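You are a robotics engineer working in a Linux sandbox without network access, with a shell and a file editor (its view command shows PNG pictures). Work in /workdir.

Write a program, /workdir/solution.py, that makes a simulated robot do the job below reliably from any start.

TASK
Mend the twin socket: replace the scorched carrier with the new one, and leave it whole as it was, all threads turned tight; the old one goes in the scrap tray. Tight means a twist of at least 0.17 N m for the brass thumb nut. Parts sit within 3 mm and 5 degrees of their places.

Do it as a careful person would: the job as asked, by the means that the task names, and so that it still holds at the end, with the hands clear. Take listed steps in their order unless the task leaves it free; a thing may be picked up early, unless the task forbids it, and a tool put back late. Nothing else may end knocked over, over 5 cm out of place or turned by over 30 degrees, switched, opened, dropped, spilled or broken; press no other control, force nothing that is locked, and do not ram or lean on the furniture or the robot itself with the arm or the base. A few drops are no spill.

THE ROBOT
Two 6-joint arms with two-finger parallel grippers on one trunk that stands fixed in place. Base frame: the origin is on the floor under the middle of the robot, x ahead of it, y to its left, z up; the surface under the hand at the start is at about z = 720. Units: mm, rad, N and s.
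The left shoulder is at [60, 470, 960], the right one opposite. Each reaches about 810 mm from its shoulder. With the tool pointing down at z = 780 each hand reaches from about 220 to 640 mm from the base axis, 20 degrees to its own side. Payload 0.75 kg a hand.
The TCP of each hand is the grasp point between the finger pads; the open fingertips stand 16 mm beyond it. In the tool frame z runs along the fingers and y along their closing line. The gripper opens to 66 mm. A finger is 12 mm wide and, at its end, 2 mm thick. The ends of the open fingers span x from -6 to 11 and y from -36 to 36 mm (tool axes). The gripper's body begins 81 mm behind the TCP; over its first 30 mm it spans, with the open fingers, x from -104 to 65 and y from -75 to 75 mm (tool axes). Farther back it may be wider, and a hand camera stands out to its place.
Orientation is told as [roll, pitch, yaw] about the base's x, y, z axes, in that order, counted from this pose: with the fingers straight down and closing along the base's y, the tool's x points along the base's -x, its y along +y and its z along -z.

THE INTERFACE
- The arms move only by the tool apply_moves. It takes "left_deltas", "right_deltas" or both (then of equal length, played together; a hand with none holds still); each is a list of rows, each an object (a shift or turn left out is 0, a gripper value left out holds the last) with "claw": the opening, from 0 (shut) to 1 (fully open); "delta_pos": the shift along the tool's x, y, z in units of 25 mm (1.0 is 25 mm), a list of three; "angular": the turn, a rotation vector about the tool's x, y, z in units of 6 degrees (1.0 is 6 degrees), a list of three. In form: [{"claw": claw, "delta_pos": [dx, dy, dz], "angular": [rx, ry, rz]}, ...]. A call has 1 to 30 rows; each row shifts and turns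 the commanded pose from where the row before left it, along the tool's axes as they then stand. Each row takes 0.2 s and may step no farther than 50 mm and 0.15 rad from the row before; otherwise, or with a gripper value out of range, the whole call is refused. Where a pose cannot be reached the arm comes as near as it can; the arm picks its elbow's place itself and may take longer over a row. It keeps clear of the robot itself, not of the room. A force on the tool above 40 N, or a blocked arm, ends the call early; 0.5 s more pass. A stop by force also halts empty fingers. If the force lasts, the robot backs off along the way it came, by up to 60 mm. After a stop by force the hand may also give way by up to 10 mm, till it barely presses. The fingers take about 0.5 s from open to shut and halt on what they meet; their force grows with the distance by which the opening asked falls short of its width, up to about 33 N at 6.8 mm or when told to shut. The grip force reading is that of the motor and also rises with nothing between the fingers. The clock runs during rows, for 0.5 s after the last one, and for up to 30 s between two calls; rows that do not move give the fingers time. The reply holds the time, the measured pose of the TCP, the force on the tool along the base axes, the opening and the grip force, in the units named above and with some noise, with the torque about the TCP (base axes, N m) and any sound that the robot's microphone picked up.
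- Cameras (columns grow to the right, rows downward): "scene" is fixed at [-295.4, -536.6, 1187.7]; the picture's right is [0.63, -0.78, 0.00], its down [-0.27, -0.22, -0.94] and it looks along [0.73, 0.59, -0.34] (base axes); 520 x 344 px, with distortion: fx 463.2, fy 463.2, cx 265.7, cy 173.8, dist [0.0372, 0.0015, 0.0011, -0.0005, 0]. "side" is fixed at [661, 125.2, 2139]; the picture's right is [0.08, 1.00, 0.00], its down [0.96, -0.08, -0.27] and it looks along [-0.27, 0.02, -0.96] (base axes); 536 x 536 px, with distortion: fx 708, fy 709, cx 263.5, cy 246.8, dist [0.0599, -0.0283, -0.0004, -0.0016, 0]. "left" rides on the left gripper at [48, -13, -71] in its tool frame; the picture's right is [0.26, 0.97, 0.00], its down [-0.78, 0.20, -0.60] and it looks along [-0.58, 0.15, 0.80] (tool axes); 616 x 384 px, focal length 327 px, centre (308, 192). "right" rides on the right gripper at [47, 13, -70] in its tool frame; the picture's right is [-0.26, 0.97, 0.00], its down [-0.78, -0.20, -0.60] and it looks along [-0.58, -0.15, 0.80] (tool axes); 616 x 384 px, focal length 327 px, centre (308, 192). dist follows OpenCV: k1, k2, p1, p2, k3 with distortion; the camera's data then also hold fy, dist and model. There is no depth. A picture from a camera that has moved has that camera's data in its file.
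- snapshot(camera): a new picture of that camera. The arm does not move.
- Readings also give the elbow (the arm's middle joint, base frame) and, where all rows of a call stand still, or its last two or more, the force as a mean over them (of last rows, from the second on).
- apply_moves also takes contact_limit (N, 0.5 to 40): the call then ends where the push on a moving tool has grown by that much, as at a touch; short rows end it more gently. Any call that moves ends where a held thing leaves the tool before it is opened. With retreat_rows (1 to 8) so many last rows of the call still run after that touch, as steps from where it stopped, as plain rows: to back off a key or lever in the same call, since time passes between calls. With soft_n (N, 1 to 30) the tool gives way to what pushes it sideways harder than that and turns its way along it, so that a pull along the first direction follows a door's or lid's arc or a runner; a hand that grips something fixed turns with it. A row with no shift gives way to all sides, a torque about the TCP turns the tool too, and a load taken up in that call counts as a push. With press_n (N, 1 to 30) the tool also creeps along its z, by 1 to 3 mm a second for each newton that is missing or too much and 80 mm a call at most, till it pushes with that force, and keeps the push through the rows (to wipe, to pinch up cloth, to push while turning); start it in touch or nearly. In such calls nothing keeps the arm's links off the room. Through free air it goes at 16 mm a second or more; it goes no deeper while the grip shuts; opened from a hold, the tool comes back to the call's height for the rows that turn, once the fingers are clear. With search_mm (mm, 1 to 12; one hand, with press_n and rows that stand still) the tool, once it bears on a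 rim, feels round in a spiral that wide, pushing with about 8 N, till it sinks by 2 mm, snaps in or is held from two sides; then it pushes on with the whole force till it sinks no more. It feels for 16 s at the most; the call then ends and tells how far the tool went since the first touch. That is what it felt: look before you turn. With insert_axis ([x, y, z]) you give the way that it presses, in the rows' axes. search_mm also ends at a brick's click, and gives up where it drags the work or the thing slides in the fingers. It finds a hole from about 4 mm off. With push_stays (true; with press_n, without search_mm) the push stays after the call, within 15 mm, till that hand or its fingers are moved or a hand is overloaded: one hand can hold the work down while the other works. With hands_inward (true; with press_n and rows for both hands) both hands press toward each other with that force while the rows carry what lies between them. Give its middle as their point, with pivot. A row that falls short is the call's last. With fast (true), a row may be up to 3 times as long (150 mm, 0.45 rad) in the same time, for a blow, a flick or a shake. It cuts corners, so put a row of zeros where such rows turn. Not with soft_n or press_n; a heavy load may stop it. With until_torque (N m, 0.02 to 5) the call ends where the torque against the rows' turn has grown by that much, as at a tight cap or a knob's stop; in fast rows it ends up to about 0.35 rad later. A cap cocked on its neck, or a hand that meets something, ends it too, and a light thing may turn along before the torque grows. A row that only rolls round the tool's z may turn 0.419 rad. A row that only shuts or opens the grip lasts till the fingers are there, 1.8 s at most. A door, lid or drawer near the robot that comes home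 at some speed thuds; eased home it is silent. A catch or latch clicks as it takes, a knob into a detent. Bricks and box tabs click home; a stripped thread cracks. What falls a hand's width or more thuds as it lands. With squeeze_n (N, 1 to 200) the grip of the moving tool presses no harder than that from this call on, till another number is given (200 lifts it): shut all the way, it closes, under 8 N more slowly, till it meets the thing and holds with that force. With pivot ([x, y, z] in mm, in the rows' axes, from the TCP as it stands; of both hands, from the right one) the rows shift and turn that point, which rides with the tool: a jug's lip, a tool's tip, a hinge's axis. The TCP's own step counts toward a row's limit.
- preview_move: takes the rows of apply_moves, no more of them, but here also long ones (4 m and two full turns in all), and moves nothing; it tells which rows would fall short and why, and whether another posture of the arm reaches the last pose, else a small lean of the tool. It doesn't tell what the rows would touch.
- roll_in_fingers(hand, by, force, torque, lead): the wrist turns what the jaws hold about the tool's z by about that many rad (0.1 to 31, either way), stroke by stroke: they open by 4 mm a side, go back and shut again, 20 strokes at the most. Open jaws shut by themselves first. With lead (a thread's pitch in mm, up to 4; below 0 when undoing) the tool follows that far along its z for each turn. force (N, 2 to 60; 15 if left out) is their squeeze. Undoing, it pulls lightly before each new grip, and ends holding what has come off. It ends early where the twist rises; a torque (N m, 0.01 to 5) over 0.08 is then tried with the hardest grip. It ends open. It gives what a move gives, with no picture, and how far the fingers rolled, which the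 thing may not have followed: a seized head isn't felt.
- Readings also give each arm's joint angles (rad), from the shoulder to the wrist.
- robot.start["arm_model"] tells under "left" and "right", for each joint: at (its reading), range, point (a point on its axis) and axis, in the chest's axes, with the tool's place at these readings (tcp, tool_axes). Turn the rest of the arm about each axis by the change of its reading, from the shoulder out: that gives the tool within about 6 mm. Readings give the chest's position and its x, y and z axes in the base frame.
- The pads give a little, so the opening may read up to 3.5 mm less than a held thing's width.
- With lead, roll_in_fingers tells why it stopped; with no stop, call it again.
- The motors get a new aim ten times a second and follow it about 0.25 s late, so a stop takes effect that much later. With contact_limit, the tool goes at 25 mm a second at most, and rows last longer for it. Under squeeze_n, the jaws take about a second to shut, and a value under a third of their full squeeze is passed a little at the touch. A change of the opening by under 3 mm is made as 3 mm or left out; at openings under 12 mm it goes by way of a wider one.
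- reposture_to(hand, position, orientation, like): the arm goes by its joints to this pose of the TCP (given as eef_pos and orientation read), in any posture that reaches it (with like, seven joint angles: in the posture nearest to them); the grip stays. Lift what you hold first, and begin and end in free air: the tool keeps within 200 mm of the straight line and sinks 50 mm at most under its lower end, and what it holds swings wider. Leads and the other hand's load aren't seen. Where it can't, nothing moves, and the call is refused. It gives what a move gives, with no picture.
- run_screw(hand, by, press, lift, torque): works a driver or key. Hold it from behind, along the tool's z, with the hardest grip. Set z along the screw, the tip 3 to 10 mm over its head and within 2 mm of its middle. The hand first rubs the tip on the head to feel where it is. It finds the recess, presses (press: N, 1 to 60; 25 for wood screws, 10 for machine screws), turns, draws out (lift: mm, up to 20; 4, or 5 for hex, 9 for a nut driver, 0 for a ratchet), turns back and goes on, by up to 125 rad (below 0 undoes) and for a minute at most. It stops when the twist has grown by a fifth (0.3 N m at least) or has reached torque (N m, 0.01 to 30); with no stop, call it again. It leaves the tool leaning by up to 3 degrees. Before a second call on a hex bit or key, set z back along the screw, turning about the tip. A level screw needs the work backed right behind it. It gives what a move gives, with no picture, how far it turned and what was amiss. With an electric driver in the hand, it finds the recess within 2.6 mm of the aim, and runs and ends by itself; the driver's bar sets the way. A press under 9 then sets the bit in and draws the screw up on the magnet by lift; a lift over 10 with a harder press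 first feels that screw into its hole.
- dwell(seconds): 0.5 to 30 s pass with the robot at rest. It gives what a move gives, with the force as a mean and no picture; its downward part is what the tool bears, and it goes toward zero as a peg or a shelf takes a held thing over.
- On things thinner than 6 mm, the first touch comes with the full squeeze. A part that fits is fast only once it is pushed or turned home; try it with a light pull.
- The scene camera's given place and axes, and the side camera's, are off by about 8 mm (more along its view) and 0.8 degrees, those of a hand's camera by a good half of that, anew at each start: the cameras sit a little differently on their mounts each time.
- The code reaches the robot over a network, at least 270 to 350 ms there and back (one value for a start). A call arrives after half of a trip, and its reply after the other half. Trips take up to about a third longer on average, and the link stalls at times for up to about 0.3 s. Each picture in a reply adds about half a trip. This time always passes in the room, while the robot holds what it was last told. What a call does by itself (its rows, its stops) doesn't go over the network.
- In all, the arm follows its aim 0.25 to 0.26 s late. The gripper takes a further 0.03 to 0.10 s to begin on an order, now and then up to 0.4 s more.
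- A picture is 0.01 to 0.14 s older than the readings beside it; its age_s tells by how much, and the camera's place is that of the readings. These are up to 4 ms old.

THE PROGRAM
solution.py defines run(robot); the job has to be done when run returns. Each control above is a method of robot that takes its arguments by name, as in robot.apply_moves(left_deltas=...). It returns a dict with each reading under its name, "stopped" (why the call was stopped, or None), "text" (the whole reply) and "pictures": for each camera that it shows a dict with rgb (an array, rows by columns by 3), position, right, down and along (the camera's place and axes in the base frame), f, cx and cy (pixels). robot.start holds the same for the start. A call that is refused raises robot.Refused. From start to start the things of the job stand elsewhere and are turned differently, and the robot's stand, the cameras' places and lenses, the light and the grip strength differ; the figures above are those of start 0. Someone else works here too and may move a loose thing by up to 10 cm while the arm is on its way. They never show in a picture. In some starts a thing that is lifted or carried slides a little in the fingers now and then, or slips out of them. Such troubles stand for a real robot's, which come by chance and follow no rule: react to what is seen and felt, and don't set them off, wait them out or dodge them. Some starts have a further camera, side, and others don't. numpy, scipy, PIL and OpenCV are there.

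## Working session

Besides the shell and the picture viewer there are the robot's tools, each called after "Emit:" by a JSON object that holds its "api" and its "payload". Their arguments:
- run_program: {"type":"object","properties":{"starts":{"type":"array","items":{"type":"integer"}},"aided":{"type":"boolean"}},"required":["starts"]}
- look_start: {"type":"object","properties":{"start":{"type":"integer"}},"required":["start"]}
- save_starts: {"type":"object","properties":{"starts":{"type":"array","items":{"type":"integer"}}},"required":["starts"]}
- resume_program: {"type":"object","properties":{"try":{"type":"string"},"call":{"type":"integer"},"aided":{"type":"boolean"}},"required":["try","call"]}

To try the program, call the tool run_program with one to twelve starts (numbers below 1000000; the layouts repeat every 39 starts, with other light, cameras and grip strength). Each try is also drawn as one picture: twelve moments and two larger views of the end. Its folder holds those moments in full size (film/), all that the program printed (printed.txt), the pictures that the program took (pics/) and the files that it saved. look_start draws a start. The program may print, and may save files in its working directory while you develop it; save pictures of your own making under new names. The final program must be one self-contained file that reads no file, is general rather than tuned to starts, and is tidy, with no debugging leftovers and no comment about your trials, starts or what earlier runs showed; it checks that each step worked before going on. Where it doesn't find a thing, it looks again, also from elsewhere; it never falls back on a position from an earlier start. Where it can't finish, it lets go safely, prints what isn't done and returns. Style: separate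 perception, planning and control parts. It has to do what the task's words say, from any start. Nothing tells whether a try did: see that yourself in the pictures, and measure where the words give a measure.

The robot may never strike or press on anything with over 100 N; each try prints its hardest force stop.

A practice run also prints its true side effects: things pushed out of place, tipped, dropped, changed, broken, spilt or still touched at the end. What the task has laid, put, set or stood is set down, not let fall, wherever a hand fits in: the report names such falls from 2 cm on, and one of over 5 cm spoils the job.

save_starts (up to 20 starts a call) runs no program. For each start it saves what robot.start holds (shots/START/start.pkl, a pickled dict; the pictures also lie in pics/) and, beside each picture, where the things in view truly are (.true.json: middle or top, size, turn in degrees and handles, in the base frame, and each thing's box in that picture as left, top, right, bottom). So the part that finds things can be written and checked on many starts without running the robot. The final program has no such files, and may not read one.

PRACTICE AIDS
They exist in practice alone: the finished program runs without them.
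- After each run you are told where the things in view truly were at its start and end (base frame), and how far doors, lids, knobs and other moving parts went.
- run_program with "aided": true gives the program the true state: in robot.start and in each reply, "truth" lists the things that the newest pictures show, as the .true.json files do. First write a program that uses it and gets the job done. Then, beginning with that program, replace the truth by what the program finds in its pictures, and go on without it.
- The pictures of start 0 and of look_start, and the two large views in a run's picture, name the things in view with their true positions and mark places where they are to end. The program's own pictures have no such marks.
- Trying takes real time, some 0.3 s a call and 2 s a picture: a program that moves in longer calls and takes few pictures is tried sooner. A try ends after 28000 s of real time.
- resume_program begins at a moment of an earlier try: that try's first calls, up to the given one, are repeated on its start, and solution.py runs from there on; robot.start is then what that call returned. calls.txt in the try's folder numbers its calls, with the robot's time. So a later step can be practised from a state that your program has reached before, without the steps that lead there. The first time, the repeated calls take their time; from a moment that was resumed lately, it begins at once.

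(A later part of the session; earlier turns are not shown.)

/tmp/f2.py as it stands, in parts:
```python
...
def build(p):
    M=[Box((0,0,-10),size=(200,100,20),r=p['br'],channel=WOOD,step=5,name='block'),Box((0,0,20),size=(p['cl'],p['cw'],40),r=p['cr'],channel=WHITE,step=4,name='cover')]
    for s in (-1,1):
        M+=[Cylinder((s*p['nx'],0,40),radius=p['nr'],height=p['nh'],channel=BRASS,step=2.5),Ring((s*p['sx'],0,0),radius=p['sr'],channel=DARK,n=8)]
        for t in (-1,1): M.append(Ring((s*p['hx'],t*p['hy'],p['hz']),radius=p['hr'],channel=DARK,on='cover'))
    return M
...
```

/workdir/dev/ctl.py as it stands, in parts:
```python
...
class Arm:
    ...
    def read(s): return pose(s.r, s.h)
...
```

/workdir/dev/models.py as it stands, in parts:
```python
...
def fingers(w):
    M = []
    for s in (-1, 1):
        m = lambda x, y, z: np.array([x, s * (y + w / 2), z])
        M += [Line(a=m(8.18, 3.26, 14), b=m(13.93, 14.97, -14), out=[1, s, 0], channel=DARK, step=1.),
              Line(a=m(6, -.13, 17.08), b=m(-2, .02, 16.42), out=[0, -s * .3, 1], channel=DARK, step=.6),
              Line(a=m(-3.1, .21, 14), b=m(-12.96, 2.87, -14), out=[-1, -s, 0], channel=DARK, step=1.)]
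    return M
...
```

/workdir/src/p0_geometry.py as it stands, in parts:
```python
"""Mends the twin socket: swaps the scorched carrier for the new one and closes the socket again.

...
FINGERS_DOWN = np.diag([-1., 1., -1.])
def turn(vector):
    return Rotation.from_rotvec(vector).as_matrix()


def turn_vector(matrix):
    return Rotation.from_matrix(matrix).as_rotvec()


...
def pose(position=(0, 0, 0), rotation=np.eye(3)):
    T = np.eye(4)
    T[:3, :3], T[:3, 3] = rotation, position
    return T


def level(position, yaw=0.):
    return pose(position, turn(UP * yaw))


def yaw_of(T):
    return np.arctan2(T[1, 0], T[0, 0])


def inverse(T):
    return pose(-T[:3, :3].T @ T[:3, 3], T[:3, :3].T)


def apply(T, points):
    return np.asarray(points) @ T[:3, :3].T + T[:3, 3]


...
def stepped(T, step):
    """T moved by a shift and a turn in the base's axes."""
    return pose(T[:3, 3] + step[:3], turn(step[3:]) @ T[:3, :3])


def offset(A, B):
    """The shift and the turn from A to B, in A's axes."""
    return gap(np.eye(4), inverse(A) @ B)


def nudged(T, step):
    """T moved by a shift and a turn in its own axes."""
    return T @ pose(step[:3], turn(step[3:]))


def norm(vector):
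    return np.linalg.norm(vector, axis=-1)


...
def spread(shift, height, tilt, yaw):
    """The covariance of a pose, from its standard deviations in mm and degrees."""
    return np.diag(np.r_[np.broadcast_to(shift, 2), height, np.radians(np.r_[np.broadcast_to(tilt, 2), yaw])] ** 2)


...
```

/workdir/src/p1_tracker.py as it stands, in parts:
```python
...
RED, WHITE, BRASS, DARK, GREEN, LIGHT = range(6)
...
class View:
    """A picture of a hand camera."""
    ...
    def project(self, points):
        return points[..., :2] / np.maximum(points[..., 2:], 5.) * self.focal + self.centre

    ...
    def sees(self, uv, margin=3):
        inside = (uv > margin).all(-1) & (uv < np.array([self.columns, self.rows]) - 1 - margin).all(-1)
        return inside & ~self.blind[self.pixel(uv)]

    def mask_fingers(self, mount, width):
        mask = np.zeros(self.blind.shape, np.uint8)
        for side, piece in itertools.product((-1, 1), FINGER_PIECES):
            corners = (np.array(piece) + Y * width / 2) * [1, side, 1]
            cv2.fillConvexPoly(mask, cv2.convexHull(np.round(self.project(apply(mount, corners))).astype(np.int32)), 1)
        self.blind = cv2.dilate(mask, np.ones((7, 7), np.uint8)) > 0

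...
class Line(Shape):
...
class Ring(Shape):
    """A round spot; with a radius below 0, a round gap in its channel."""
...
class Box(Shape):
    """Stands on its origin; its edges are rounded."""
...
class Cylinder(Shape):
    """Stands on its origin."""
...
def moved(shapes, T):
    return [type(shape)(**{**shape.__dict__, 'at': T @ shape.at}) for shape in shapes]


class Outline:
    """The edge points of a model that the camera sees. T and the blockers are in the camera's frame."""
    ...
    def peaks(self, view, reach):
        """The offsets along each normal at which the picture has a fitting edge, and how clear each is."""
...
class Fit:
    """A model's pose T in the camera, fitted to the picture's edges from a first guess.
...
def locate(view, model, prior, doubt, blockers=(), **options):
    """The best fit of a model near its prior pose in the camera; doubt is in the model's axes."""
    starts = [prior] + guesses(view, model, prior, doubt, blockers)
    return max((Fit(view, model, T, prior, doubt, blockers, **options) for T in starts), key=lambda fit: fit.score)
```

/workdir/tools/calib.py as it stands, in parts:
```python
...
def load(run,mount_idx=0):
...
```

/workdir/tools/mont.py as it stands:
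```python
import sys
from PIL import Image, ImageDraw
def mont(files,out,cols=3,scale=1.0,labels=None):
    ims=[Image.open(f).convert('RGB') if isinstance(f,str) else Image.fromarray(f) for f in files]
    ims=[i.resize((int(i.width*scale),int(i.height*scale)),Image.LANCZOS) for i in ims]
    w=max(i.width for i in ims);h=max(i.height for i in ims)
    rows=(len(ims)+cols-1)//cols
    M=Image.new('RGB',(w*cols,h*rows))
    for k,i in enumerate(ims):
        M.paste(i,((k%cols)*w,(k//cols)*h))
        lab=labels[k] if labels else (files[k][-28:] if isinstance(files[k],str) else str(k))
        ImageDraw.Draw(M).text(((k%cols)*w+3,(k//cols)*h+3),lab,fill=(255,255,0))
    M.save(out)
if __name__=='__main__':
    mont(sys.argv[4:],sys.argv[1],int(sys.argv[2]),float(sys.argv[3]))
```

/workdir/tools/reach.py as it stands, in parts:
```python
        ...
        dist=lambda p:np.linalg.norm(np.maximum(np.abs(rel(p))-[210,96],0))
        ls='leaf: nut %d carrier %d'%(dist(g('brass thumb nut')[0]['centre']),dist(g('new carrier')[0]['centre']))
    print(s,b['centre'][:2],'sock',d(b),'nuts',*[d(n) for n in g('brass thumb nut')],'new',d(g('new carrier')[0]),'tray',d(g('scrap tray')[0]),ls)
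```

View /tmp/m.png

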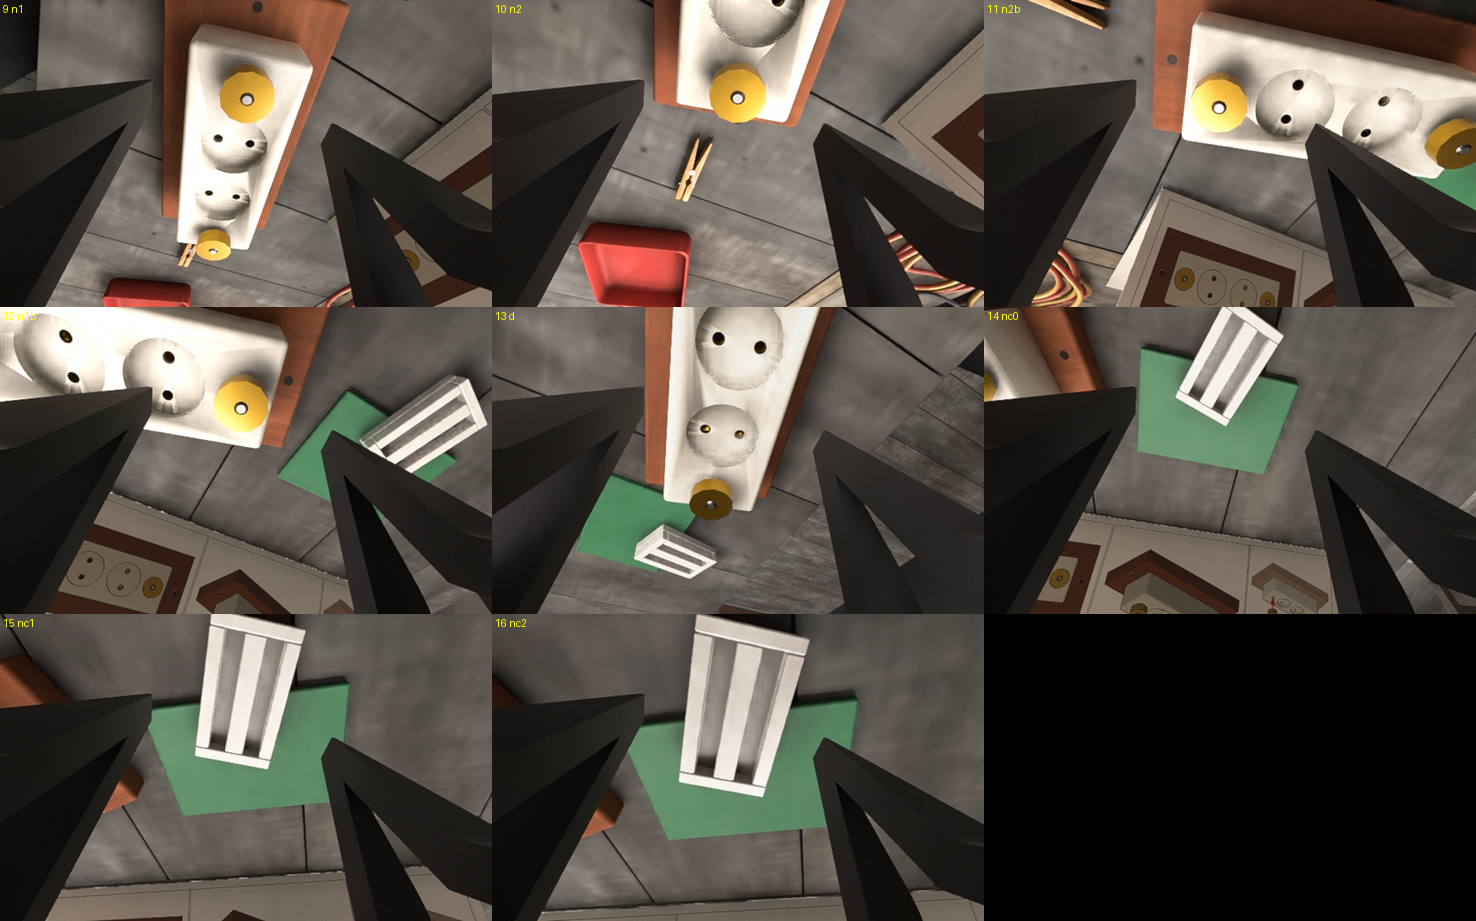

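```bash
cd /workdir && cat > tools/cal2.py <<'EOF'
import sys,pickle,glob
sys.path.insert(0,'/workdir/tools')
from mont import mont
exec(open('/workdir/src/p0_geometry.py').read());exec(open('/workdir/src/p1_tracker.py').read())
from scipy.spatial import cKDTree
np.set_printoptions(precision=2,suppress=True,linewidth=200)
def draw(view,fits,scale=1):
    im=cv2.resize(view.rgb.astype(np.uint8),None,fx=scale,fy=scale,interpolation=cv2.INTER_CUBIC)
    for f in fits:
        if f is None or not f.count: continue
        for uv,h in zip(view.project(apply(f.T,f.outline.points)),f.hit):
            x,y=((uv+.5)*scale).astype(int)
            im[max(y,0):y+1+(scale>1),max(x,0):x+1+(scale>1)]=(0,200,255) if h>.4 else (255,0,255)
    return im
def calibrate(build,par,free,data,doubt,iters=4,psd=1.5,first=None):
    par=dict(par);p0=dict(par)
    for it in range(iters):
        for d in data:
            M=build(par,**d.get('kw',{}))
            if 'T' not in d: f=locate(d['V'],M,d['prior'],first if first is not None else doubt,d.get('blockers',()))
            else: f=Fit(d['V'],M,d['T'],d['T'],doubt,d.get('blockers',()),swell=d.get('swell',.3))
            d['T']=f.T;d['fit']=f
        if not free: break
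        H=np.eye(len(free))/psd**2;g=-np.array([par[k]-p0[k] for k in free])/psd**2
        for d in data:
            V=d['V'];kw=d.get('kw',{});O=Outline(V,build(par,**kw),d['T'],d.get('blockers',()))
            if len(O.points)<10: continue
            at,cl=O.peaks(V,4);like=cl*np.exp(-.5*(at/(2.5 if it<iters-2 else 1.3))**2);j=like.argmax(1);w=like.max(1)*O.weight;a=at[np.arange(len(j)),j]
            def shift(p,T):
                Q=Outline(V,build(p,**kw),T,(),margin=-50);t=cKDTree(np.c_[Q.uv,Q.shape*1e3,Q.normal*20]);dist,i=t.query(np.c_[O.uv,O.shape*1e3,O.normal*20])
                return np.where(dist<15,((Q.uv[i]-O.uv)*Q.normal[i]).sum(1),0)
            J=[np.clip(shift({**par,k:par[k]+.05},d['T'])/.05,-8,8) for k in free]
            e=np.r_[[.05]*3,[5e-4]*3]
            Jp=[((V.project(apply(nudged(d['T'],np.eye(6)[k]*e[k]),O.points))-O.uv)*O.normal).sum(1)/e[k] for k in range(6)]
            Jb=[np.array([0,1,0,-1,0,1.])[O.channel],(O.channel==BRASS)*1.]
            A=np.array(J+Jp+Jb).T;Hh=(A.T*w)@A/2;gg=A.T@(w*a)/2;n=len(free)
            Hh[n:n+6,n:n+6]+=np.linalg.inv(doubt);Hh[-2:,-2:]+=np.eye(2)/.3**2;K=Hh[:n,n:]@np.linalg.inv(Hh[n:,n:])
            H+=Hh[:n,:n]-K@Hh[n:,:n];g+=gg[:n]-K@gg[n:]
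        for k,dx in zip(free,np.linalg.solve(H,g)):par[k]+=dx
    if free: print({k:(round(float(par[k]),2),round(float(s),2)) for k,s in zip(free,np.sqrt(np.diag(np.linalg.inv(H))))})
    print('share',np.array([d['fit'].share for d in data]))
    return par
def oldshots(run):
    S=pickle.load(open(sorted(glob.glob('/workdir/runs/%s*'%run))[-1]+'/shots.pkl','rb'))
    for s in S: s['V']=View(s['pic'])
    return S
def tpose(t,dz=0): return level(np.array(t['centre'])+[0,0,dz],np.radians(t['yaw']))
EOF
cat > /tmp/a.py <<'EOF'
exec(open('/workdir/tools/cal2.py').read())
S13=oldshots('013');S6=oldshots('006');S12=oldshots('012');mount=S13[0]['tool']
def cam(s):
    if 'cam' in s: return s['cam']
    r=s['r'];R=Rotation.from_euler('xyz',r['left_orientation']).as_matrix()@FINGERS_DOWN
    return pose(np.array(r['left_eef_pos'])+[-1.5,.7,0],turn(np.radians([-1.1,-.3,-3.4]))@R)@inverse(mount)
for s in S13+S6+S12: s['V'].mask_fingers(mount,s['r']['left_gripper_width'])
four=list(itertools.product((-1,1),(-1,1)))
def block(p): return [Box((0,0,-20),size=(200,100,20),rounding=p['br'],channel=RED,step=5)]+[Ring((s*p['dx'],0,0),radius=p['dr'],channel=DARK,sunk=True) for s in(-1,1)]
def closed(p,nuts=(-1,1)):
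    M=block(p)+[Box(size=(p['cl'],p['cw'],40),rounding=p['cr'],channel=WHITE,step=4)]+[Ring((s*p['hx'],t*p['hy'],p['hz']),radius=p['hr'],channel=DARK,sunk=True,step=1.5) for s,t in four]
    for s in nuts: M+=[Cylinder((s*p['nx'],0,40+p['n0']),radius=p['nr'],height=p['nh'],channel=BRASS,step=2.5)]
    return M
P=dict(br=3.5,dx=88,dr=2.7,cl=152,cw=58,cr=5,hx=23,hy=9.5,hz=31,hr=2.6,nx=60,nr=12,nh=12.5,n0=0)
B=level((381,194,740),np.radians(-73))
data=[dict(V=s['V'],prior=inverse(cam(s))@B) for s in S6[3:14]]+[dict(V=s['V'],prior=inverse(cam(s))@B,kw=dict(nuts=())) for s in S12[8:11]]
P=calibrate(closed,P,['br','dx','dr','cl','cw','cr','hx','hy','hz','hr','nr','nh'],data,spread(2,2,2,2),first=spread(4,3,1.5,2))
ims=[draw(d['V'],[d['fit']]) for d in data[4:13:4]]
def carrier(p,ch=WHITE):
    M=[Box(size=(p['L'],p['W'],17),rounding=p['r'],channel=ch,step=2.5)]
    for s in(-1,1):
        for t in(-1,1):
            y=s*p['sy']+t*p['sw'];M+=[Line(a=(-p['sl'],y,17),b=(p['sl'],y,17),out=-t*Y,channel=LIGHT,sunk=True,step=2.5)]
            M+=[Line(a=(t*p['sl'],s*p['sy']-4,17),b=(t*p['sl'],s*p['sy']+4,17),out=-t*X,channel=LIGHT,sunk=True,step=1.5)]
    return M
C=level((344,386,726),np.radians(-21))
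data=[dict(V=s['V'],prior=inverse(cam(s))@C) for s in S6[14:17]]
calibrate(carrier,dict(L=72,W=42,r=.7,sy=9.5,sw=4.6,sl=29.6),['W','r','sy','sw','sl'],data,spread(2,2,2,2),first=spread(4,3,6,3))
ims+=[draw(d['V'],[d['fit']]) for d in data]
def opened(p):
    M=block({**P,**p})
    M+=[Box((s*p['gx'],t*(p['gy']+p['gw']/2),0),size=(p['gl'],p['gw'],p['gh']),rounding=.8,channel=WHITE,step=2) for s,t in four]
    M+=[Box((s*(p['ex']+p['gw']/2),0,0),size=(p['gw'],p['el'],p['gh']),rounding=.8,channel=WHITE,step=2) for s in(-1,1)]
    M+=[Box((p['ox'],p['oy'],0),size=(72,42,17))]
    for s in(-1,1):
        T=pose((p['bx%d'%s],s*9.5+p['by%d'%s],8))
        M+=moved([Box(size=(58,8,20),rounding=p['barr'],channel=BRASS,step=2)]+[Ring((t*p['bhx'],0,20),radius=p['bhr'],channel=DARK,sunk=True,step=1.5) for t in(-1,1)]+[Ring((0,0,20.3),radius=-p['bsr'],channel=BRASS,sunk=True,step=1.5)],T)
    return M
Q=dict(gx=28,gy=22,gw=2.5,gl=18,gh=4,ex=37,el=28,ox=0,oy=0,barr=.8,bhx=23,bhr=2.2,bsr=2.6,**{'bx1':0,'bx-1':0,'by1':0,'by-1':0})
B=level((382,192,740),np.radians(-74))
data=[dict(V=s['V'],prior=inverse(cam(s))@B) for s in S13[2:10]]
calibrate(opened,Q,[k for k in Q if k not in('ox','oy')],data,spread(2,2,2,2),iters=6,first=spread(4,3,1.5,2))
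ims+=[draw(d['V'],[d['fit']]) for d in data[2:7:2]]
mont(ims,'/tmp/m.png',3,1,['']*9)
EOF
python3 /tmp/a.py
```

```text
{'br': (5.92, 0.24), 'dx': (88.5, 0.19), 'dr': (2.81, 0.12), 'cl': (152.2, 0.25), 'cw': (58.38, 0.16), 'cr': (6.3, 0.36), 'hx': (23.01, 0.05), 'hy': (9.49, 0.04), 'hz': (30.77, 0.18), 'hr': (2.61, 0.02), 'nr': (11.75, 0.06), 'nh': (11.58, 0.21)}
share [0.86 0.87 0.89 0.84 0.93 0.91 0.83 0.89 0.8  0.86 0.91 0.94 0.94 0.9 ]
{'W': (42.05, 0.16), 'r': (0.31, 0.51), 'sy': (9.58, 0.05), 'sw': (4.81, 0.08), 'sl': (30.14, 0.16)}
share [0.97 0.97 0.96]
{'gx': (29.64, 0.1), 'gy': (21.78, 0.08), 'gw': (2.6, 0.12), 'gl': (19.47, 0.21), 'gh': (6.02, 0.33), 'ex': (36.64, 0.14), 'el': (31.18, 0.33), 'barr': (2.23, 0.2), 'bhx': (22.71, 0.06), 'bhr': (2.32, 0.05), 'bsr': (2.6, 0.03), 'bx1': (-0.73, 0.13), 'bx-1': (-0.67, 0.13), 'by1': (-0.37, 0.09), 'by-1': (0.04, 0.09)}
share [0.79 0.79 0.78 0.82 0.84 0.85 0.81 0.84]
```

View /tmp/m.png

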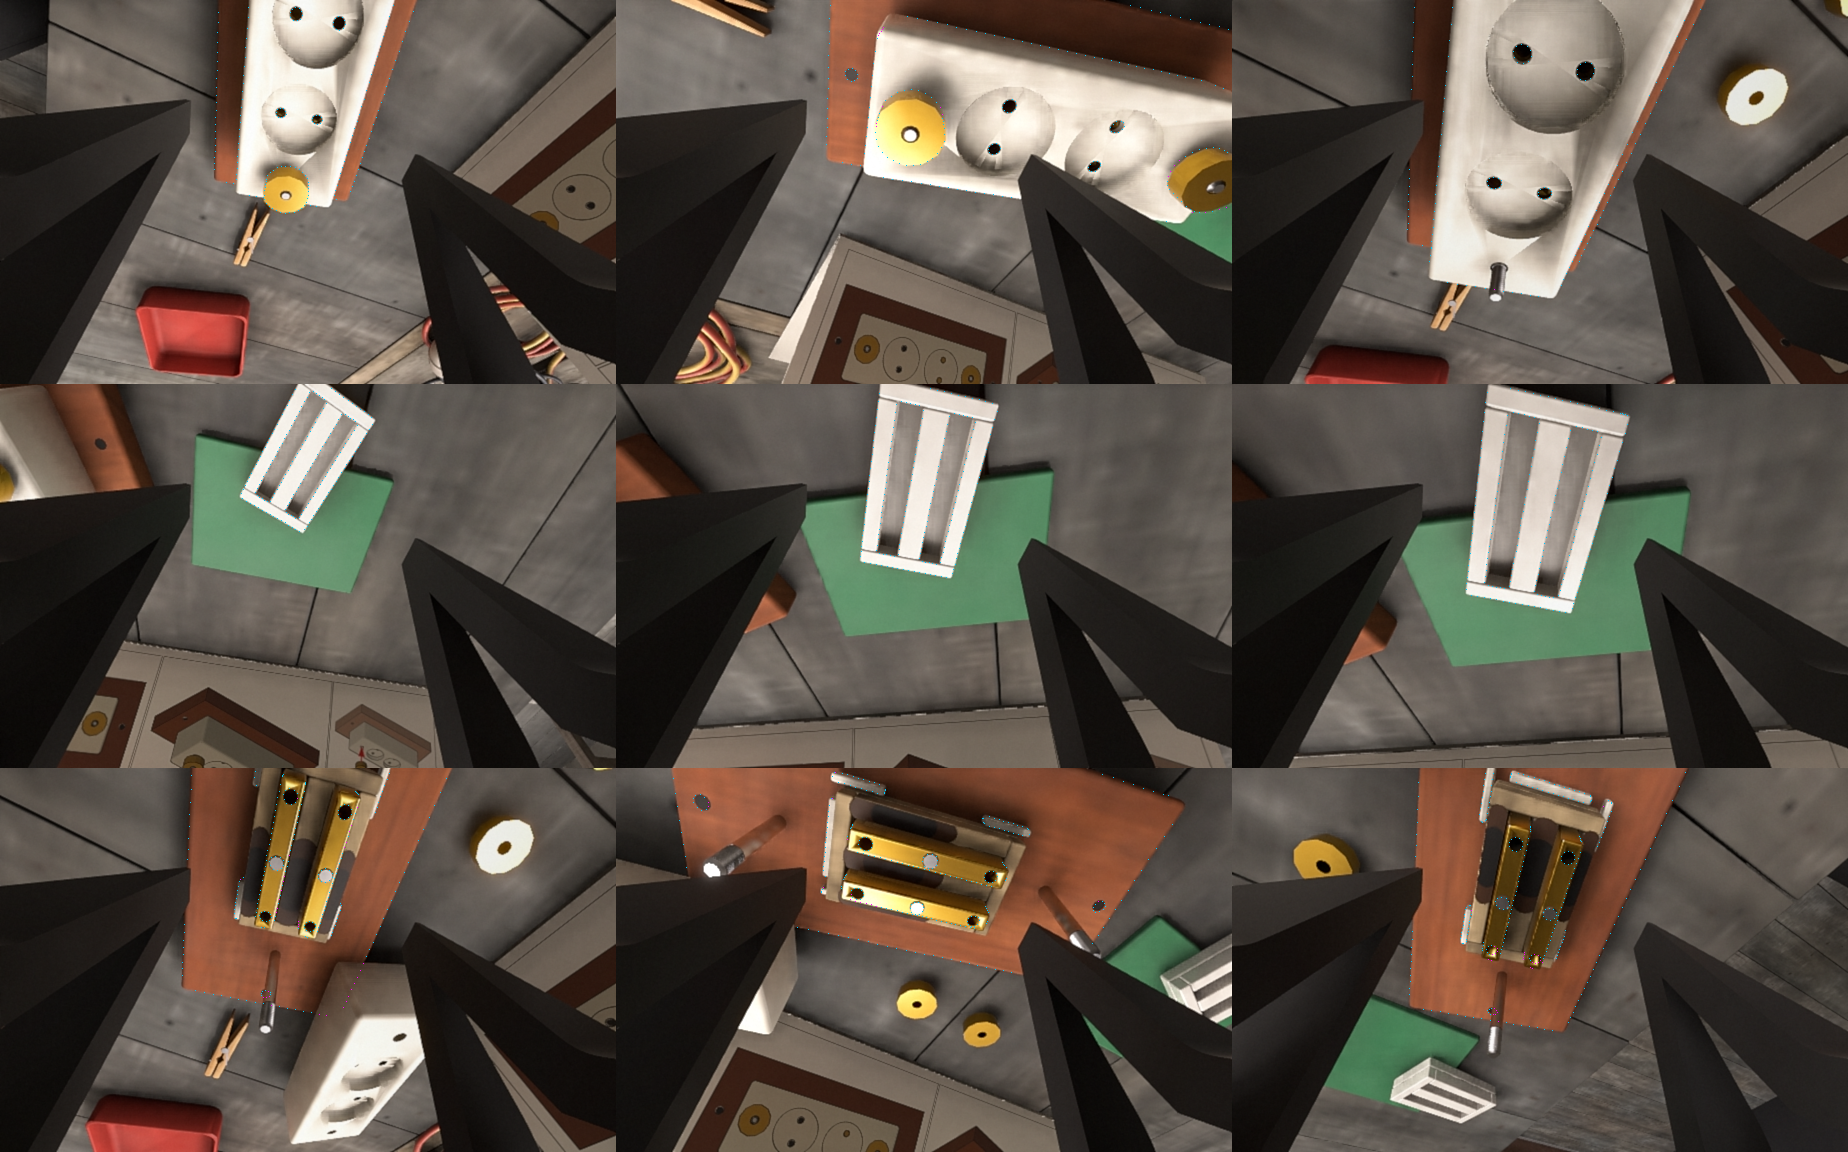

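```bash
cd /workdir/src && cat > p2_scene.py <<'EOF'
# ======================================================================================
# Perception: the parts, and where they are
# ======================================================================================

CORNERS = list(itertools.product((-1, 1), (-1, 1)))
STUD_X, STUD_HEIGHT = 60., 54.
SLOT_Y, SLOT_FLOOR = 9.5, 8.
GUIDE_HEIGHT = 6.
TRAY_FLOOR = 4.

# Kinds of surface in the table map; STRANGE is whatever does not look like bare table.
REDDISH, WHITISH, STRANGE = range(3)


class Part:
    """A thing of the job, with its origin at the middle of its underside and x along its length.

    local is its pose in its parent, which is another part, an arm, or None for the table.
    marks tell how it shows in the table map: kind of surface, outer size, inner size and weight.
    """
    marks = ()
    tilt = .15
    shows_on_parent = True

    def __init__(self, name, parent=None, position=(0, 0, 0)):
        self.name, self.parent = name, parent
        self.local = None if parent is None else pose(position)

    @property
    def T(self):
        return self.local if self.parent is None else self.parent.T @ self.local

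    @property
    def root(self):
        return self.parent.root if isinstance(self.parent, Part) else self

    def footprint(self, T):
        return apply(T, np.c_[CORNERS, np.zeros(4)] * self.size / 2)[:, :2]


def outlined(kind, length, width):
    return [(kind, (length, width), (0, 0), 1.), (kind, (length + 36, width + 36), (length + 14, width + 14), -.8)]


class Block(Part):
    size = (200., 100., 20.)
    marks = [(REDDISH, (200, 100), (165, 70), 1.), (WHITISH, (150, 56), (0, 0), .5), (REDDISH, (236, 136), (214, 114), -1.)]
    shapes = ([Box(size=size, rounding=4.5, channel=RED, step=5.)]
              + [Ring((side * 88.3, 0, 20), radius=2.8, channel=DARK, sunk=True) for side in (-1, 1)]
              + [Box((x * 29.6, y * 23.1, 20), size=(19.5, 2.6, GUIDE_HEIGHT), rounding=.8, channel=WHITE) for x, y in CORNERS]
              + [Box((side * 38, 0, 20), size=(2.6, 31, GUIDE_HEIGHT), rounding=.8, channel=WHITE) for side in (-1, 1)]
              + [Cylinder((side * STUD_X, 0, 20), radius=3., height=STUD_HEIGHT) for side in (-1, 1)])


class Cover(Part):
    size = (152., 58., 40.)
    marks = outlined(WHITISH, 152, 58)
    shapes = ([Box(size=(152.2, 58.3, 40), rounding=6., channel=WHITE, step=4.)]
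              + [Ring((x * 23, y * SLOT_Y, 30.8), radius=2.6, channel=DARK, sunk=True, step=1.5) for x, y in CORNERS])


class Nut(Part):
    size = (24., 24., 12.)
    marks = outlined(STRANGE, 20, 20)
    shapes = [Cylinder(radius=11.75, height=11.7, channel=BRASS, step=2.)]


class Bar(Part):
    size = (58., 8., 20.)
    marks = outlined(STRANGE, 58, 12)
    shapes = ([Box(size=size, rounding=1.5, channel=BRASS, step=2.)]
              + [Ring((side * 22.8, 0, 20), radius=2.3, channel=DARK, sunk=True, step=1.5) for side in (-1, 1)]
              + [Ring((0, 0, 20.3), radius=-2.6, channel=BRASS, sunk=True, step=1.5)])


class NewCarrier(Part):
    size = (72., 42., 17.)
    marks = outlined(WHITISH, 72, 42)
    tilt = 7.
    shapes = ([Box(size=size, rounding=.4, channel=WHITE, step=2.5)]
              + [Line(a=(-30, s * SLOT_Y + y * 4.8, 17), b=(30, s * SLOT_Y + y * 4.8, 17), out=-y * Y,
                      channel=LIGHT, sunk=True, step=2.5) for s, y in CORNERS]
              + [Line(a=(x * 30, s * SLOT_Y - 4, 17), b=(x * 30, s * SLOT_Y + 4, 17), out=-x * X,
                      channel=LIGHT, sunk=True, step=1.5) for s, x in CORNERS])


class OldCarrier(Part):
    size = NewCarrier.size
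    marks = outlined(STRANGE, 72, 42)
    shows_on_parent = False
    shapes = [Box(size=size, rounding=.4, channel=BRASS, step=2.5)]


class Tray(Part):
    size = (140., 110., 28.)
    marks = outlined(REDDISH, 134, 104) + [(WHITISH, (134, 104), (0, 0), -1.)]
    shapes = [Box(size=size, rounding=2., channel=RED, step=6., solid=False)]


class Eye:
    """A hand camera: how it sits on the tool, and how far the tool's true pose is from its reading."""

    def __init__(self, picture, tool_read, width):
        view = View(picture)
        self.stated_mount = inverse(view.stated) @ tool_read
        self.mount = self.fit_mount(view, width)
        self.local = np.eye(4)
        self.last_read = tool_read

    def fit_mount(self, view, width):
        """The tool's pose in the camera, from the outline of the fingers."""
        lines = []
        for side in (-1, 1):
            for a, b, out, step in (((8.18, 3.26, 14), (13.93, 14.97, -14), (1, 1, 0), 1.),
                                    ((6, -.13, 17.08), (-2, .02, 16.42), (0, -.3, 1), .6),
                                    ((-3.1, .21, 14), (-12.96, 2.87, -14), (-1, -1, 0), 1.)):
                a, b, out = np.array([a + Y * width / 2, b + Y * width / 2, out]) * [1, side, 1]
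                lines.append(Line(a=a, b=b, out=out, channel=DARK, step=step))
        fit = locate(view, moved(lines, self.stated_mount), np.eye(4), spread(4.5, 4.5, .25, .25), swell=.3)
        return fit.T @ self.stated_mount if fit.good else self.stated_mount

    def true(self, read):
        return pose(read[:3, 3] + self.local[:3, 3], self.local[:3, :3] @ read[:3, :3])

    def as_read(self, T):
        return pose(T[:3, 3] - self.local[:3, 3], self.local[:3, :3].T @ T[:3, :3])

    def view(self, picture, width):
        view = View(picture)
        view.mask_fingers(self.mount, width)
        view.eye, view.tool_read = self, view.stated @ self.stated_mount
        return view


class TableMap:
    """What some views show of a level plane, as a grid over x and y."""
    CELL = 3.
    POINTS = np.stack(np.meshgrid(np.arange(120, 700, CELL), np.arange(-480, 680, CELL), indexing='ij'), -1)

    def __init__(self, views, height):
        points = np.dstack([self.POINTS, np.full(self.POINTS.shape[:2], height)])
        total, weights = 0, 1e-12
        for view in views:
            local = apply(inverse(view.camera), points)
            uv = view.project(local).astype(np.float32)
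            steepness = (view.camera[2, 3] - height) / norm(local)
            weight = view.sees(uv) * (local[..., 2] > 0) * (steepness > .5) * steepness ** 16
            colours = cv2.remap(cv2.GaussianBlur(view.rgb, (0, 0), 1.), uv[..., 0], uv[..., 1], cv2.INTER_LINEAR)
            total = total + self.surfaces(colours, colours[weight > 0]) * weight[..., None]
            weights = weights + weight
        self.kinds = (total / weights[..., None]).astype(np.float32)
        self.seen = weights > 1e-9

    @staticmethod
    def surfaces(colours, seen):
        grey = seen[(np.ptp(seen, axis=1) < .25 * seen.max(1)) & (seen.max(1) > 35)]
        r, g, b = np.moveaxis((colours + 6) / (np.median(grey, axis=0) + 6 if len(grey) else 110), -1, 0)
        warm, yellow, least = (r - g) / (r + g), (g - b) / (g + b), np.minimum(np.minimum(r, g), b)
        reddish = np.clip((warm - .08) / .08, 0, 1) * np.clip((.4 - yellow) / .1, 0, 1)
        whitish = np.clip((least - 1.2) / .3, 0, 1)
        strange = np.maximum(np.clip((np.hypot(warm, yellow) - .05) / .05, 0, 1), np.clip((least - 1.4) / .3, 0, 1))
        return np.dstack([reddish, whitish, strange])

    @classmethod
    def covered(cls, part, T, margin):
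        """The cells under a part at the pose T."""
        local = (cls.POINTS - T[:2, 3]) @ T[:2, :2]
        return (np.abs(local) < np.array(part.size[:2]) / 2 + margin).all(-1)

    @classmethod
    def stamp(cls, size, yaw, radius):
        """A rectangle turned by yaw, as a square patch of cells."""
        steps = np.arange(-int(radius / cls.CELL) - 1, int(radius / cls.CELL) + 2) * cls.CELL
        local = np.stack(np.meshgrid(steps, steps, indexing='ij'), -1) @ turn(UP * yaw)[:2, :2]
        return np.clip((np.array(size) / 2 - np.abs(local)).min(-1) / cls.CELL + .5, 0, 1) * (size[0] > 0)

    def candidates(self, part, others):
        """The places and yaws at which the map looks most like the part, best first."""
        kinds = self.kinds.copy()
        for other in others:
            kinds[self.covered(other, other.T, 8)] = 0
        yaws, scores = np.radians(np.arange(0, 180, 6)), []
        for yaw in yaws:
            score = 0
            for kind, outer, inner, weight in part.marks:
                ring = self.stamp(outer, yaw, norm(outer) / 2) - self.stamp(inner, yaw, norm(outer) / 2)
                score = score + cv2.filter2D(kinds[..., kind], -1, ring * weight / ring.sum(), borderType=cv2.BORDER_CONSTANT)
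            scores.append(score)
        best, found = np.max(scores, axis=0), []
        while len(found) < 4 and best.max() > .15:
            cell = np.unravel_index(best.argmax(), best.shape)
            found.append((self.POINTS[cell], yaws[np.argmax(scores, axis=0)[cell]]))
            best[norm(self.POINTS - self.POINTS[cell]) < max(20, part.size[1] / 2)] = 0
        return found


class Scene:
    """The parts and the two eyes. One Kalman filter holds the eyes' errors and the poses on the table."""

    def __init__(self, eyes):
        top = Block.size[2]
        self.block, self.tray, self.new = Block('socket'), Tray('scrap tray'), NewCarrier('new carrier')
        self.old = OldCarrier('scorched carrier', self.block, UP * top)
        self.cover = Cover('cover', self.block, UP * top)
        self.bars = [Bar('contact bar', self.old, (0, side * SLOT_Y, SLOT_FLOOR)) for side in (-1, 1)]
        self.nuts = [Nut('thumb nut', self.block, (side * STUD_X, 0, top + Cover.size[2])) for side in (-1, 1)]
        self.parts = [self.block, self.tray, self.new, self.old, self.cover] + self.bars + self.nuts
        self.bodies = list(eyes) + self.parts
        self.doubt = np.zeros((6 * len(self.bodies),) * 2)
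        for eye in eyes:
            self.loosen(eye, spread(3, 4, 2.5, 3.5))

    def slot(self, body):
        index = 6 * self.bodies.index(body)
        return slice(index, index + 6)

    def loosen(self, body, doubt):
        self.doubt[self.slot(body), self.slot(body)] += doubt

    def lay(self, part, T, doubt):
        """Notes that a part lies on the table at T."""
        part.parent, part.local = None, T
        self.doubt[self.slot(part)], self.doubt[:, self.slot(part)] = 0, 0
        self.loosen(part, doubt)

    def known(self):
        return [part for part in self.parts if part.root.local is not None]

    def family(self, part):
        """A part and all that rides on it."""
        return [part] + [member for child in self.parts if child.parent is part for member in self.family(child)]

    def model(self, part):
        shapes = list(part.shapes)
        for child in self.parts:
            if child.parent is part:
                own = moved(self.model(child), child.local)
                for shape in own[:0 if child.shows_on_parent else len(child.shapes)]:
                    shape.channel = None
                shapes += own
        return shapes

    def blockers(self, view, part):
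        """The shapes of all other parts, in the camera's frame."""
        family, camera = self.family(part), inverse(view.camera)
        return [shape for other in self.known() if other not in family
                for shape in moved([shape for shape in other.shapes if shape.solid], camera @ other.T)]

    def account_for_travel(self, view):
        """An eye's error changes with the arm's posture."""
        way = gap(view.eye.last_read, view.tool_read)
        far, turned = min(norm(way[:3]), 300), min(norm(way[3:]), 2)
        view.eye.last_read = view.tool_read
        shift, tilt = .1 + .008 * far + .4 * turned, .04 + .0015 * far + .2 * turned
        self.loosen(view.eye, spread(shift, shift, tilt, tilt))

    def sensitivity(self, view, part):
        """How the part's pose in the camera, in the part's axes, follows from the filter's state."""
        H, R = np.zeros((6, len(self.doubt))), np.kron(np.eye(2), part.T[:3, :3].T)
        lever = np.eye(6)
        lever[:3, 3:] = np.cross(part.T[:3, 3] - view.eye.true(view.tool_read)[:3, 3], np.eye(3))
        H[:, self.slot(part)], H[:, self.slot(view.eye)] = R, -R @ lever
        return H

    def absorb(self, view, part, fit):
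        H = self.sensitivity(view, part)
        expected = H @ self.doubt @ H.T + spread(.1, .15, .08, .08)
        gain = self.doubt @ H.T @ np.linalg.inv(np.eye(6) + fit.info @ expected)
        step = gain @ (fit.info @ offset(inverse(view.camera) @ part.T, fit.T) + fit.pull)
        self.doubt -= gain @ fit.info @ H @ self.doubt
        self.doubt = (self.doubt + self.doubt.T) / 2
        for body in self.bodies:
            if body.local is not None and getattr(body, 'parent', None) is None:
                body.local = stepped(body.local, step[self.slot(body)])

    def track(self, view, part):
        """Fits a part on the table, with all that rides on it, where it is expected; tells whether it is there."""
        self.account_for_travel(view)
        H = self.sensitivity(view, part)
        doubt = 2 * H @ self.doubt @ H.T + spread(.5, .5, .25, .25)
        fit = locate(view, self.model(part), inverse(view.camera) @ part.T, doubt, self.blockers(view, part))
        if fit.good:
            self.absorb(view, part, fit)
        return fit.good

    def measure(self, view, part, doubt):
        """Fits a part that rides on another or in a hand; tells whether it is there."""
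        fit = locate(view, self.model(part), inverse(view.camera) @ part.T, doubt, self.blockers(view, part))
        if fit.good:
            part.local = inverse(part.parent.T) @ view.camera @ fit.T
        return fit.good

    def search(self, views, part):
        """Looks for a part anywhere on the table that the views show; tells whether it was found."""
        others = [other for other in self.known() if other.root is not part and other.parent is None]
        model, best = self.model(part), None
        for eye in {view.eye: None for view in views}:
            own = [view for view in views if view.eye is eye]
            for place, yaw in TableMap(own, TABLE + .8 * part.size[2]).candidates(part, others):
                if part.local is not None and np.cos(yaw - yaw_of(part.T)) < 0:
                    yaw += np.pi
                T = level(np.r_[place, TABLE], yaw)
                view = max(own, key=lambda view: len(Outline(view, model, inverse(view.camera) @ T).points))
                fit = locate(view, model, inverse(view.camera) @ T, spread(7, 6, max(3, part.tilt), 5), self.blockers(view, part))
                if fit.good and fit.share > .55 and (best is None or fit.score > best[0].score):
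                    best = fit, view
        if best is None:
            return False
        fit, view = best
        T = view.camera @ fit.T
        self.lay(part, level(np.r_[T[:2, 3], TABLE + part.tilt / 2], yaw_of(T)), spread(100, .2 + part.tilt / 2, part.tilt, 30))
        self.account_for_travel(view)
        self.absorb(view, part, fit)
        return True


EOF
cd /workdir && cat > /tmp/a.py <<'EOF'
exec(open('/workdir/tools/cal2.py').read());exec(open('/workdir/src/p2_scene.py').read())
import time
ALL=pickle.load(open('/workdir/tools/layouts.pkl','rb'))
def rd(r,h): return pose(r[h+'_eef_pos'],Rotation.from_euler('xyz',r[h+'_orientation']).as_matrix()@FINGERS_DOWN)
_l=locate
def locate(*a,**k):
    f=_l(*a,**k);LOG.append('%.2f/%d'%(f.share,f.count));return f
ims=[]
for s in [0, 2, 4, 9, 14, 18, 19, 25]:
    t0=time.time();LOG=[]
    st=pickle.load(open('/workdir/shots/%d/start.pkl'%s,'rb'));S=pickle.load(open('/workdir/runs/014_start%d/shots.pkl'%s,'rb'))
    eyes={h:Eye(st['pictures'][h],rd(st,h),st[h+'_gripper_width']) for h in('left','right')}
    sc=Scene(eyes.values());views=[eyes[d['h']].view(d['pic'],66) for d in S]
    print('==',s,LOG)
    for p in (sc.block,sc.tray,sc.new):
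        LOG=[];print(p.name,sc.search(views,p),*LOG)
    LOG=[]
    for v in views:
        for p in (sc.block,sc.tray):
            M=sc.model(p);T=inverse(v.camera)@p.T
            if len(Outline(v,M,T).points)>.5*len(Outline(v,M,T,margin=-2000).points):sc.track(v,p)
    print(*LOG)
    for p,n in ((sc.block,'socket block'),(sc.tray,'scrap tray'),(sc.new,'new carrier')):
        t=ALL[s][n];print('   ',n,p.T[:2,3]-t['centre'][:2],'%.1f'%((np.degrees(yaw_of(p.T))-t['yaw']+90)%180-90),end='')
    print()
    for h,e in eyes.items(): print('   ',h,e.local[:3,3],np.degrees(turn_vector(e.local[:3,:3])),np.degrees(np.sqrt(np.diag(sc.doubt)[sc.slot(e)][3:])),end='')
    print('   %.1fs'%(time.time()-t0))
    m=TableMap(views,725);ims.append((m.kinds[::-1,::-1]*[255,255,255]+40*~m.seen[::-1,::-1,None]).clip(0,255).astype(np.uint8))
mont(ims,'/tmp/m.png',4,1,['']*9)
EOF
python3 /tmp/a.py
```

```text
== 0 ['0.88/144', '0.95/144']
socket True 0.83/90 0.27/160 0.34/155 0.19/326 0.71/192 0.22/352 0.37/197 0.39/174
scrap tray True 0.50/84 0.12/22 0.16/71 0.05/75 0.88/84 0.12/68 0.07/84 0.47/84
new carrier True 0.86/210 0.35/210 0.29/210 0.33/210 0.44/164 0.39/210 0.25/210 0.22/210
0.38/81 0.64/14 0.65/84 0.69/188 0.82/74
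    socket block [13.78 -4.9 ] 1.0    scrap tray [22.52 -7.85] 1.4    new carrier [ -8.5  -24.45] -1.1
    left [-0.01  0.    1.9 ] [-0.63 -0.91 -0.  ] [2.38 1.92 3.5 ]    right [-0.06 -0.31 -4.51] [-4.   -4.65  1.89] [0.29 0.42 0.64]   9.7s
== 2 ['0.91/144', '0.91/144']
socket True 0.22/212 0.19/266 0.15/218 0.15/223 0.78/296 0.31/333 0.34/291 0.29/167
scrap tray True 0.87/60 0.11/48 0.14/60 0.27/71 0.75/48 0.24/55 0.12/37 0.88/47
new carrier True 0.29/210 0.35/138 0.37/171 0.50/93 0.89/210 0.45/210 0.21/210 0.31/210
0.87/60 0.89/52 0.76/299 0.75/47 0.77/298 0.88/278
    socket block [2.43 4.36] -1.2    scrap tray [-2.26  6.4 ] -1.0    new carrier [9.16 6.34] -1.5
    left [ 3.41  2.14 -1.18] [-2.04 -2.54 -3.45] [0.3  0.32 0.46]    right [-0.38 -1.6   5.03] [ 0.13  2.29 -3.67] [0.68 0.84 0.65]   9.1s
== 4 ['0.95/144', '0.95/144']
socket True 0.27/67 0.87/66 0.19/61 0.24/176 0.77/305 0.18/353 0.24/337 0.31/333
scrap tray True 0.30/46 0.13/84 0.79/20 0.04/40 0.77/84 0.39/84 0.28/67 0.30/80
new carrier True 0.86/210 0.30/207 0.31/185 0.27/173 0.44/210 0.46/210 0.27/210 0.45/210
0.81/184 0.61/84 0.71/190 0.76/305
    socket block [-7.67 -2.35] 2.0    scrap tray [ 1.47 -8.76] 2.8    new carrier [28.88  7.52] -0.3
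    left [-0.    0.    1.06] [-0.3  -0.33  0.01] [2.25 1.78 3.49]    right [-0.5  -0.64  0.72] [ 0.19 -1.94  3.07] [0.29 0.32 0.52]   9.0s
== 9 ['0.94/144', '0.94/144']
socket True 0.20/281 0.22/352 0.14/338 0.19/323 0.73/352 0.37/356 0.73/352 0.16/338
scrap tray True 0.87/84 0.36/84 0.45/69 0.83/84 0.26/48 0.29/84
new carrier True 0.68/210 0.70/210 0.44/210 0.67/210 0.91/210 0.91/210 0.91/210 0.32/160
0.84/84 0.89/48 0.71/324 0.74/319 0.73/352 0.93/194
    socket block [-3.85 -1.56] -1.0    scrap tray [ 42.18 -26.03] 0.5    new carrier [3.36 6.65] -0.2
    left [-3.1  -1.33 -1.63] [ 2.3  -0.48 -2.2 ] [0.31 0.29 0.46]    right [ 3.53  0.22 -5.12] [-3.12 -5.09 -0.34] [0.9  0.67 0.77]   9.3s
== 14 ['0.80/144', '0.85/144']
socket True 0.19/339 0.23/340 0.11/338 0.16/348 0.79/334 0.23/340 0.37/296 0.38/346
scrap tray True 0.75/84 0.13/84 0.31/84 0.23/84 0.46/82 0.15/82 0.15/62 0.30/80
new carrier True 0.14/117 0.28/176 0.20/110 0.14/112 0.93/210 0.92/210 0.92/210 0.37/210
0.77/84 0.70/84 0.80/73 0.73/328 0.70/280 0.74/232 0.79/334
    socket block [-0.36 -1.54] 1.2    scrap tray [ 19.97 -20.09] 0.3    new carrier [ 2.12 -4.37] 0.3
    left [ 0.16 -0.07 -0.53] [-0.97  1.01 -1.85] [0.3  0.3  0.47]    right [6.64 0.23 3.42] [ 0.85 -0.56 -1.99] [0.84 0.49 0.67]   9.6s
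== 18 ['0.94/144', '0.96/144']
socket True 0.19/272 0.23/267 0.14/216 0.15/295 0.75/362 0.34/334 0.34/359 0.33/336
scrap tray True 0.88/55 0.48/42 0.28/74 0.84/58 0.12/84 0.01/19 0.18/84 0.31/84
new carrier True 0.25/210 0.42/161 0.25/210 0.17/196 0.98/210 0.97/210 0.97/210 0.33/210
0.89/55 0.93/39 0.85/56 0.89/48 0.87/332 0.76/331 0.75/364 0.95/218
    socket block [1.24 0.42] -1.2    scrap tray [13.43 -5.37] -1.7    new carrier [8.7 2.6] -0.7
    left [-0.86 -0.58 -2.17] [ 1.43 -2.2  -2.13] [0.29 0.29 0.45]    right [ 1.84 -0.32  8.71] [-1.85  0.99  0.82] [0.87 0.55 0.55]   8.9s
== 19 ['0.97/144', '0.97/144']
socket True 0.23/215 0.21/172 0.12/135 0.12/227 0.88/318 0.43/356 0.30/338 0.53/308
scrap tray True 0.87/45 0.27/50 0.23/61 0.07/53 0.97/20 0.01/25 0.06/27 0.23/29
new carrier True 0.22/210 0.23/210 0.54/210 0.92/210 0.93/210 0.91/210 0.29/210
0.73/11 0.90/45 0.87/312 0.88/318 0.83/297 0.88/306
    socket block [1.97 4.85] 0.7    scrap tray [26.   2.1] 1.6    new carrier [8.12 5.42] 1.1
    left [ 1.86  0.61 -0.22] [-2.    0.83 -0.02] [0.32 0.31 0.52]    right [ 0.02 -0.16  3.67] [ 3.21  2.61 -0.05] [1.08 1.52 3.13]   8.2s
== 25 ['0.92/144', '0.93/144']
socket True 0.16/296 0.13/318 0.12/308 0.47/43 0.72/202 0.39/235 0.24/180 0.32/233
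scrap tray True 0.84/59 0.56/53 0.16/65 0.13/48 0.45/57 0.16/84 0.32/84 0.36/45
new carrier True 0.35/185 0.48/210 0.48/131 0.37/111 0.90/210 0.40/210 0.32/210 0.27/210
0.85/48 0.83/60 0.66/120 0.71/203 0.92/192
    socket block [-1.89 -1.54] -0.6    scrap tray [25.69 15.07] -5.2    new carrier [7.04 6.07] -1.1
    left [-0.78 -0.94 -1.68] [ 0.73 -1.51  3.16] [0.32 0.38 0.56]    right [-0.2  -0.17 -1.58] [ 1.88  2.81 -5.47] [0.98 0.98 0.8 ]   8.4s
```

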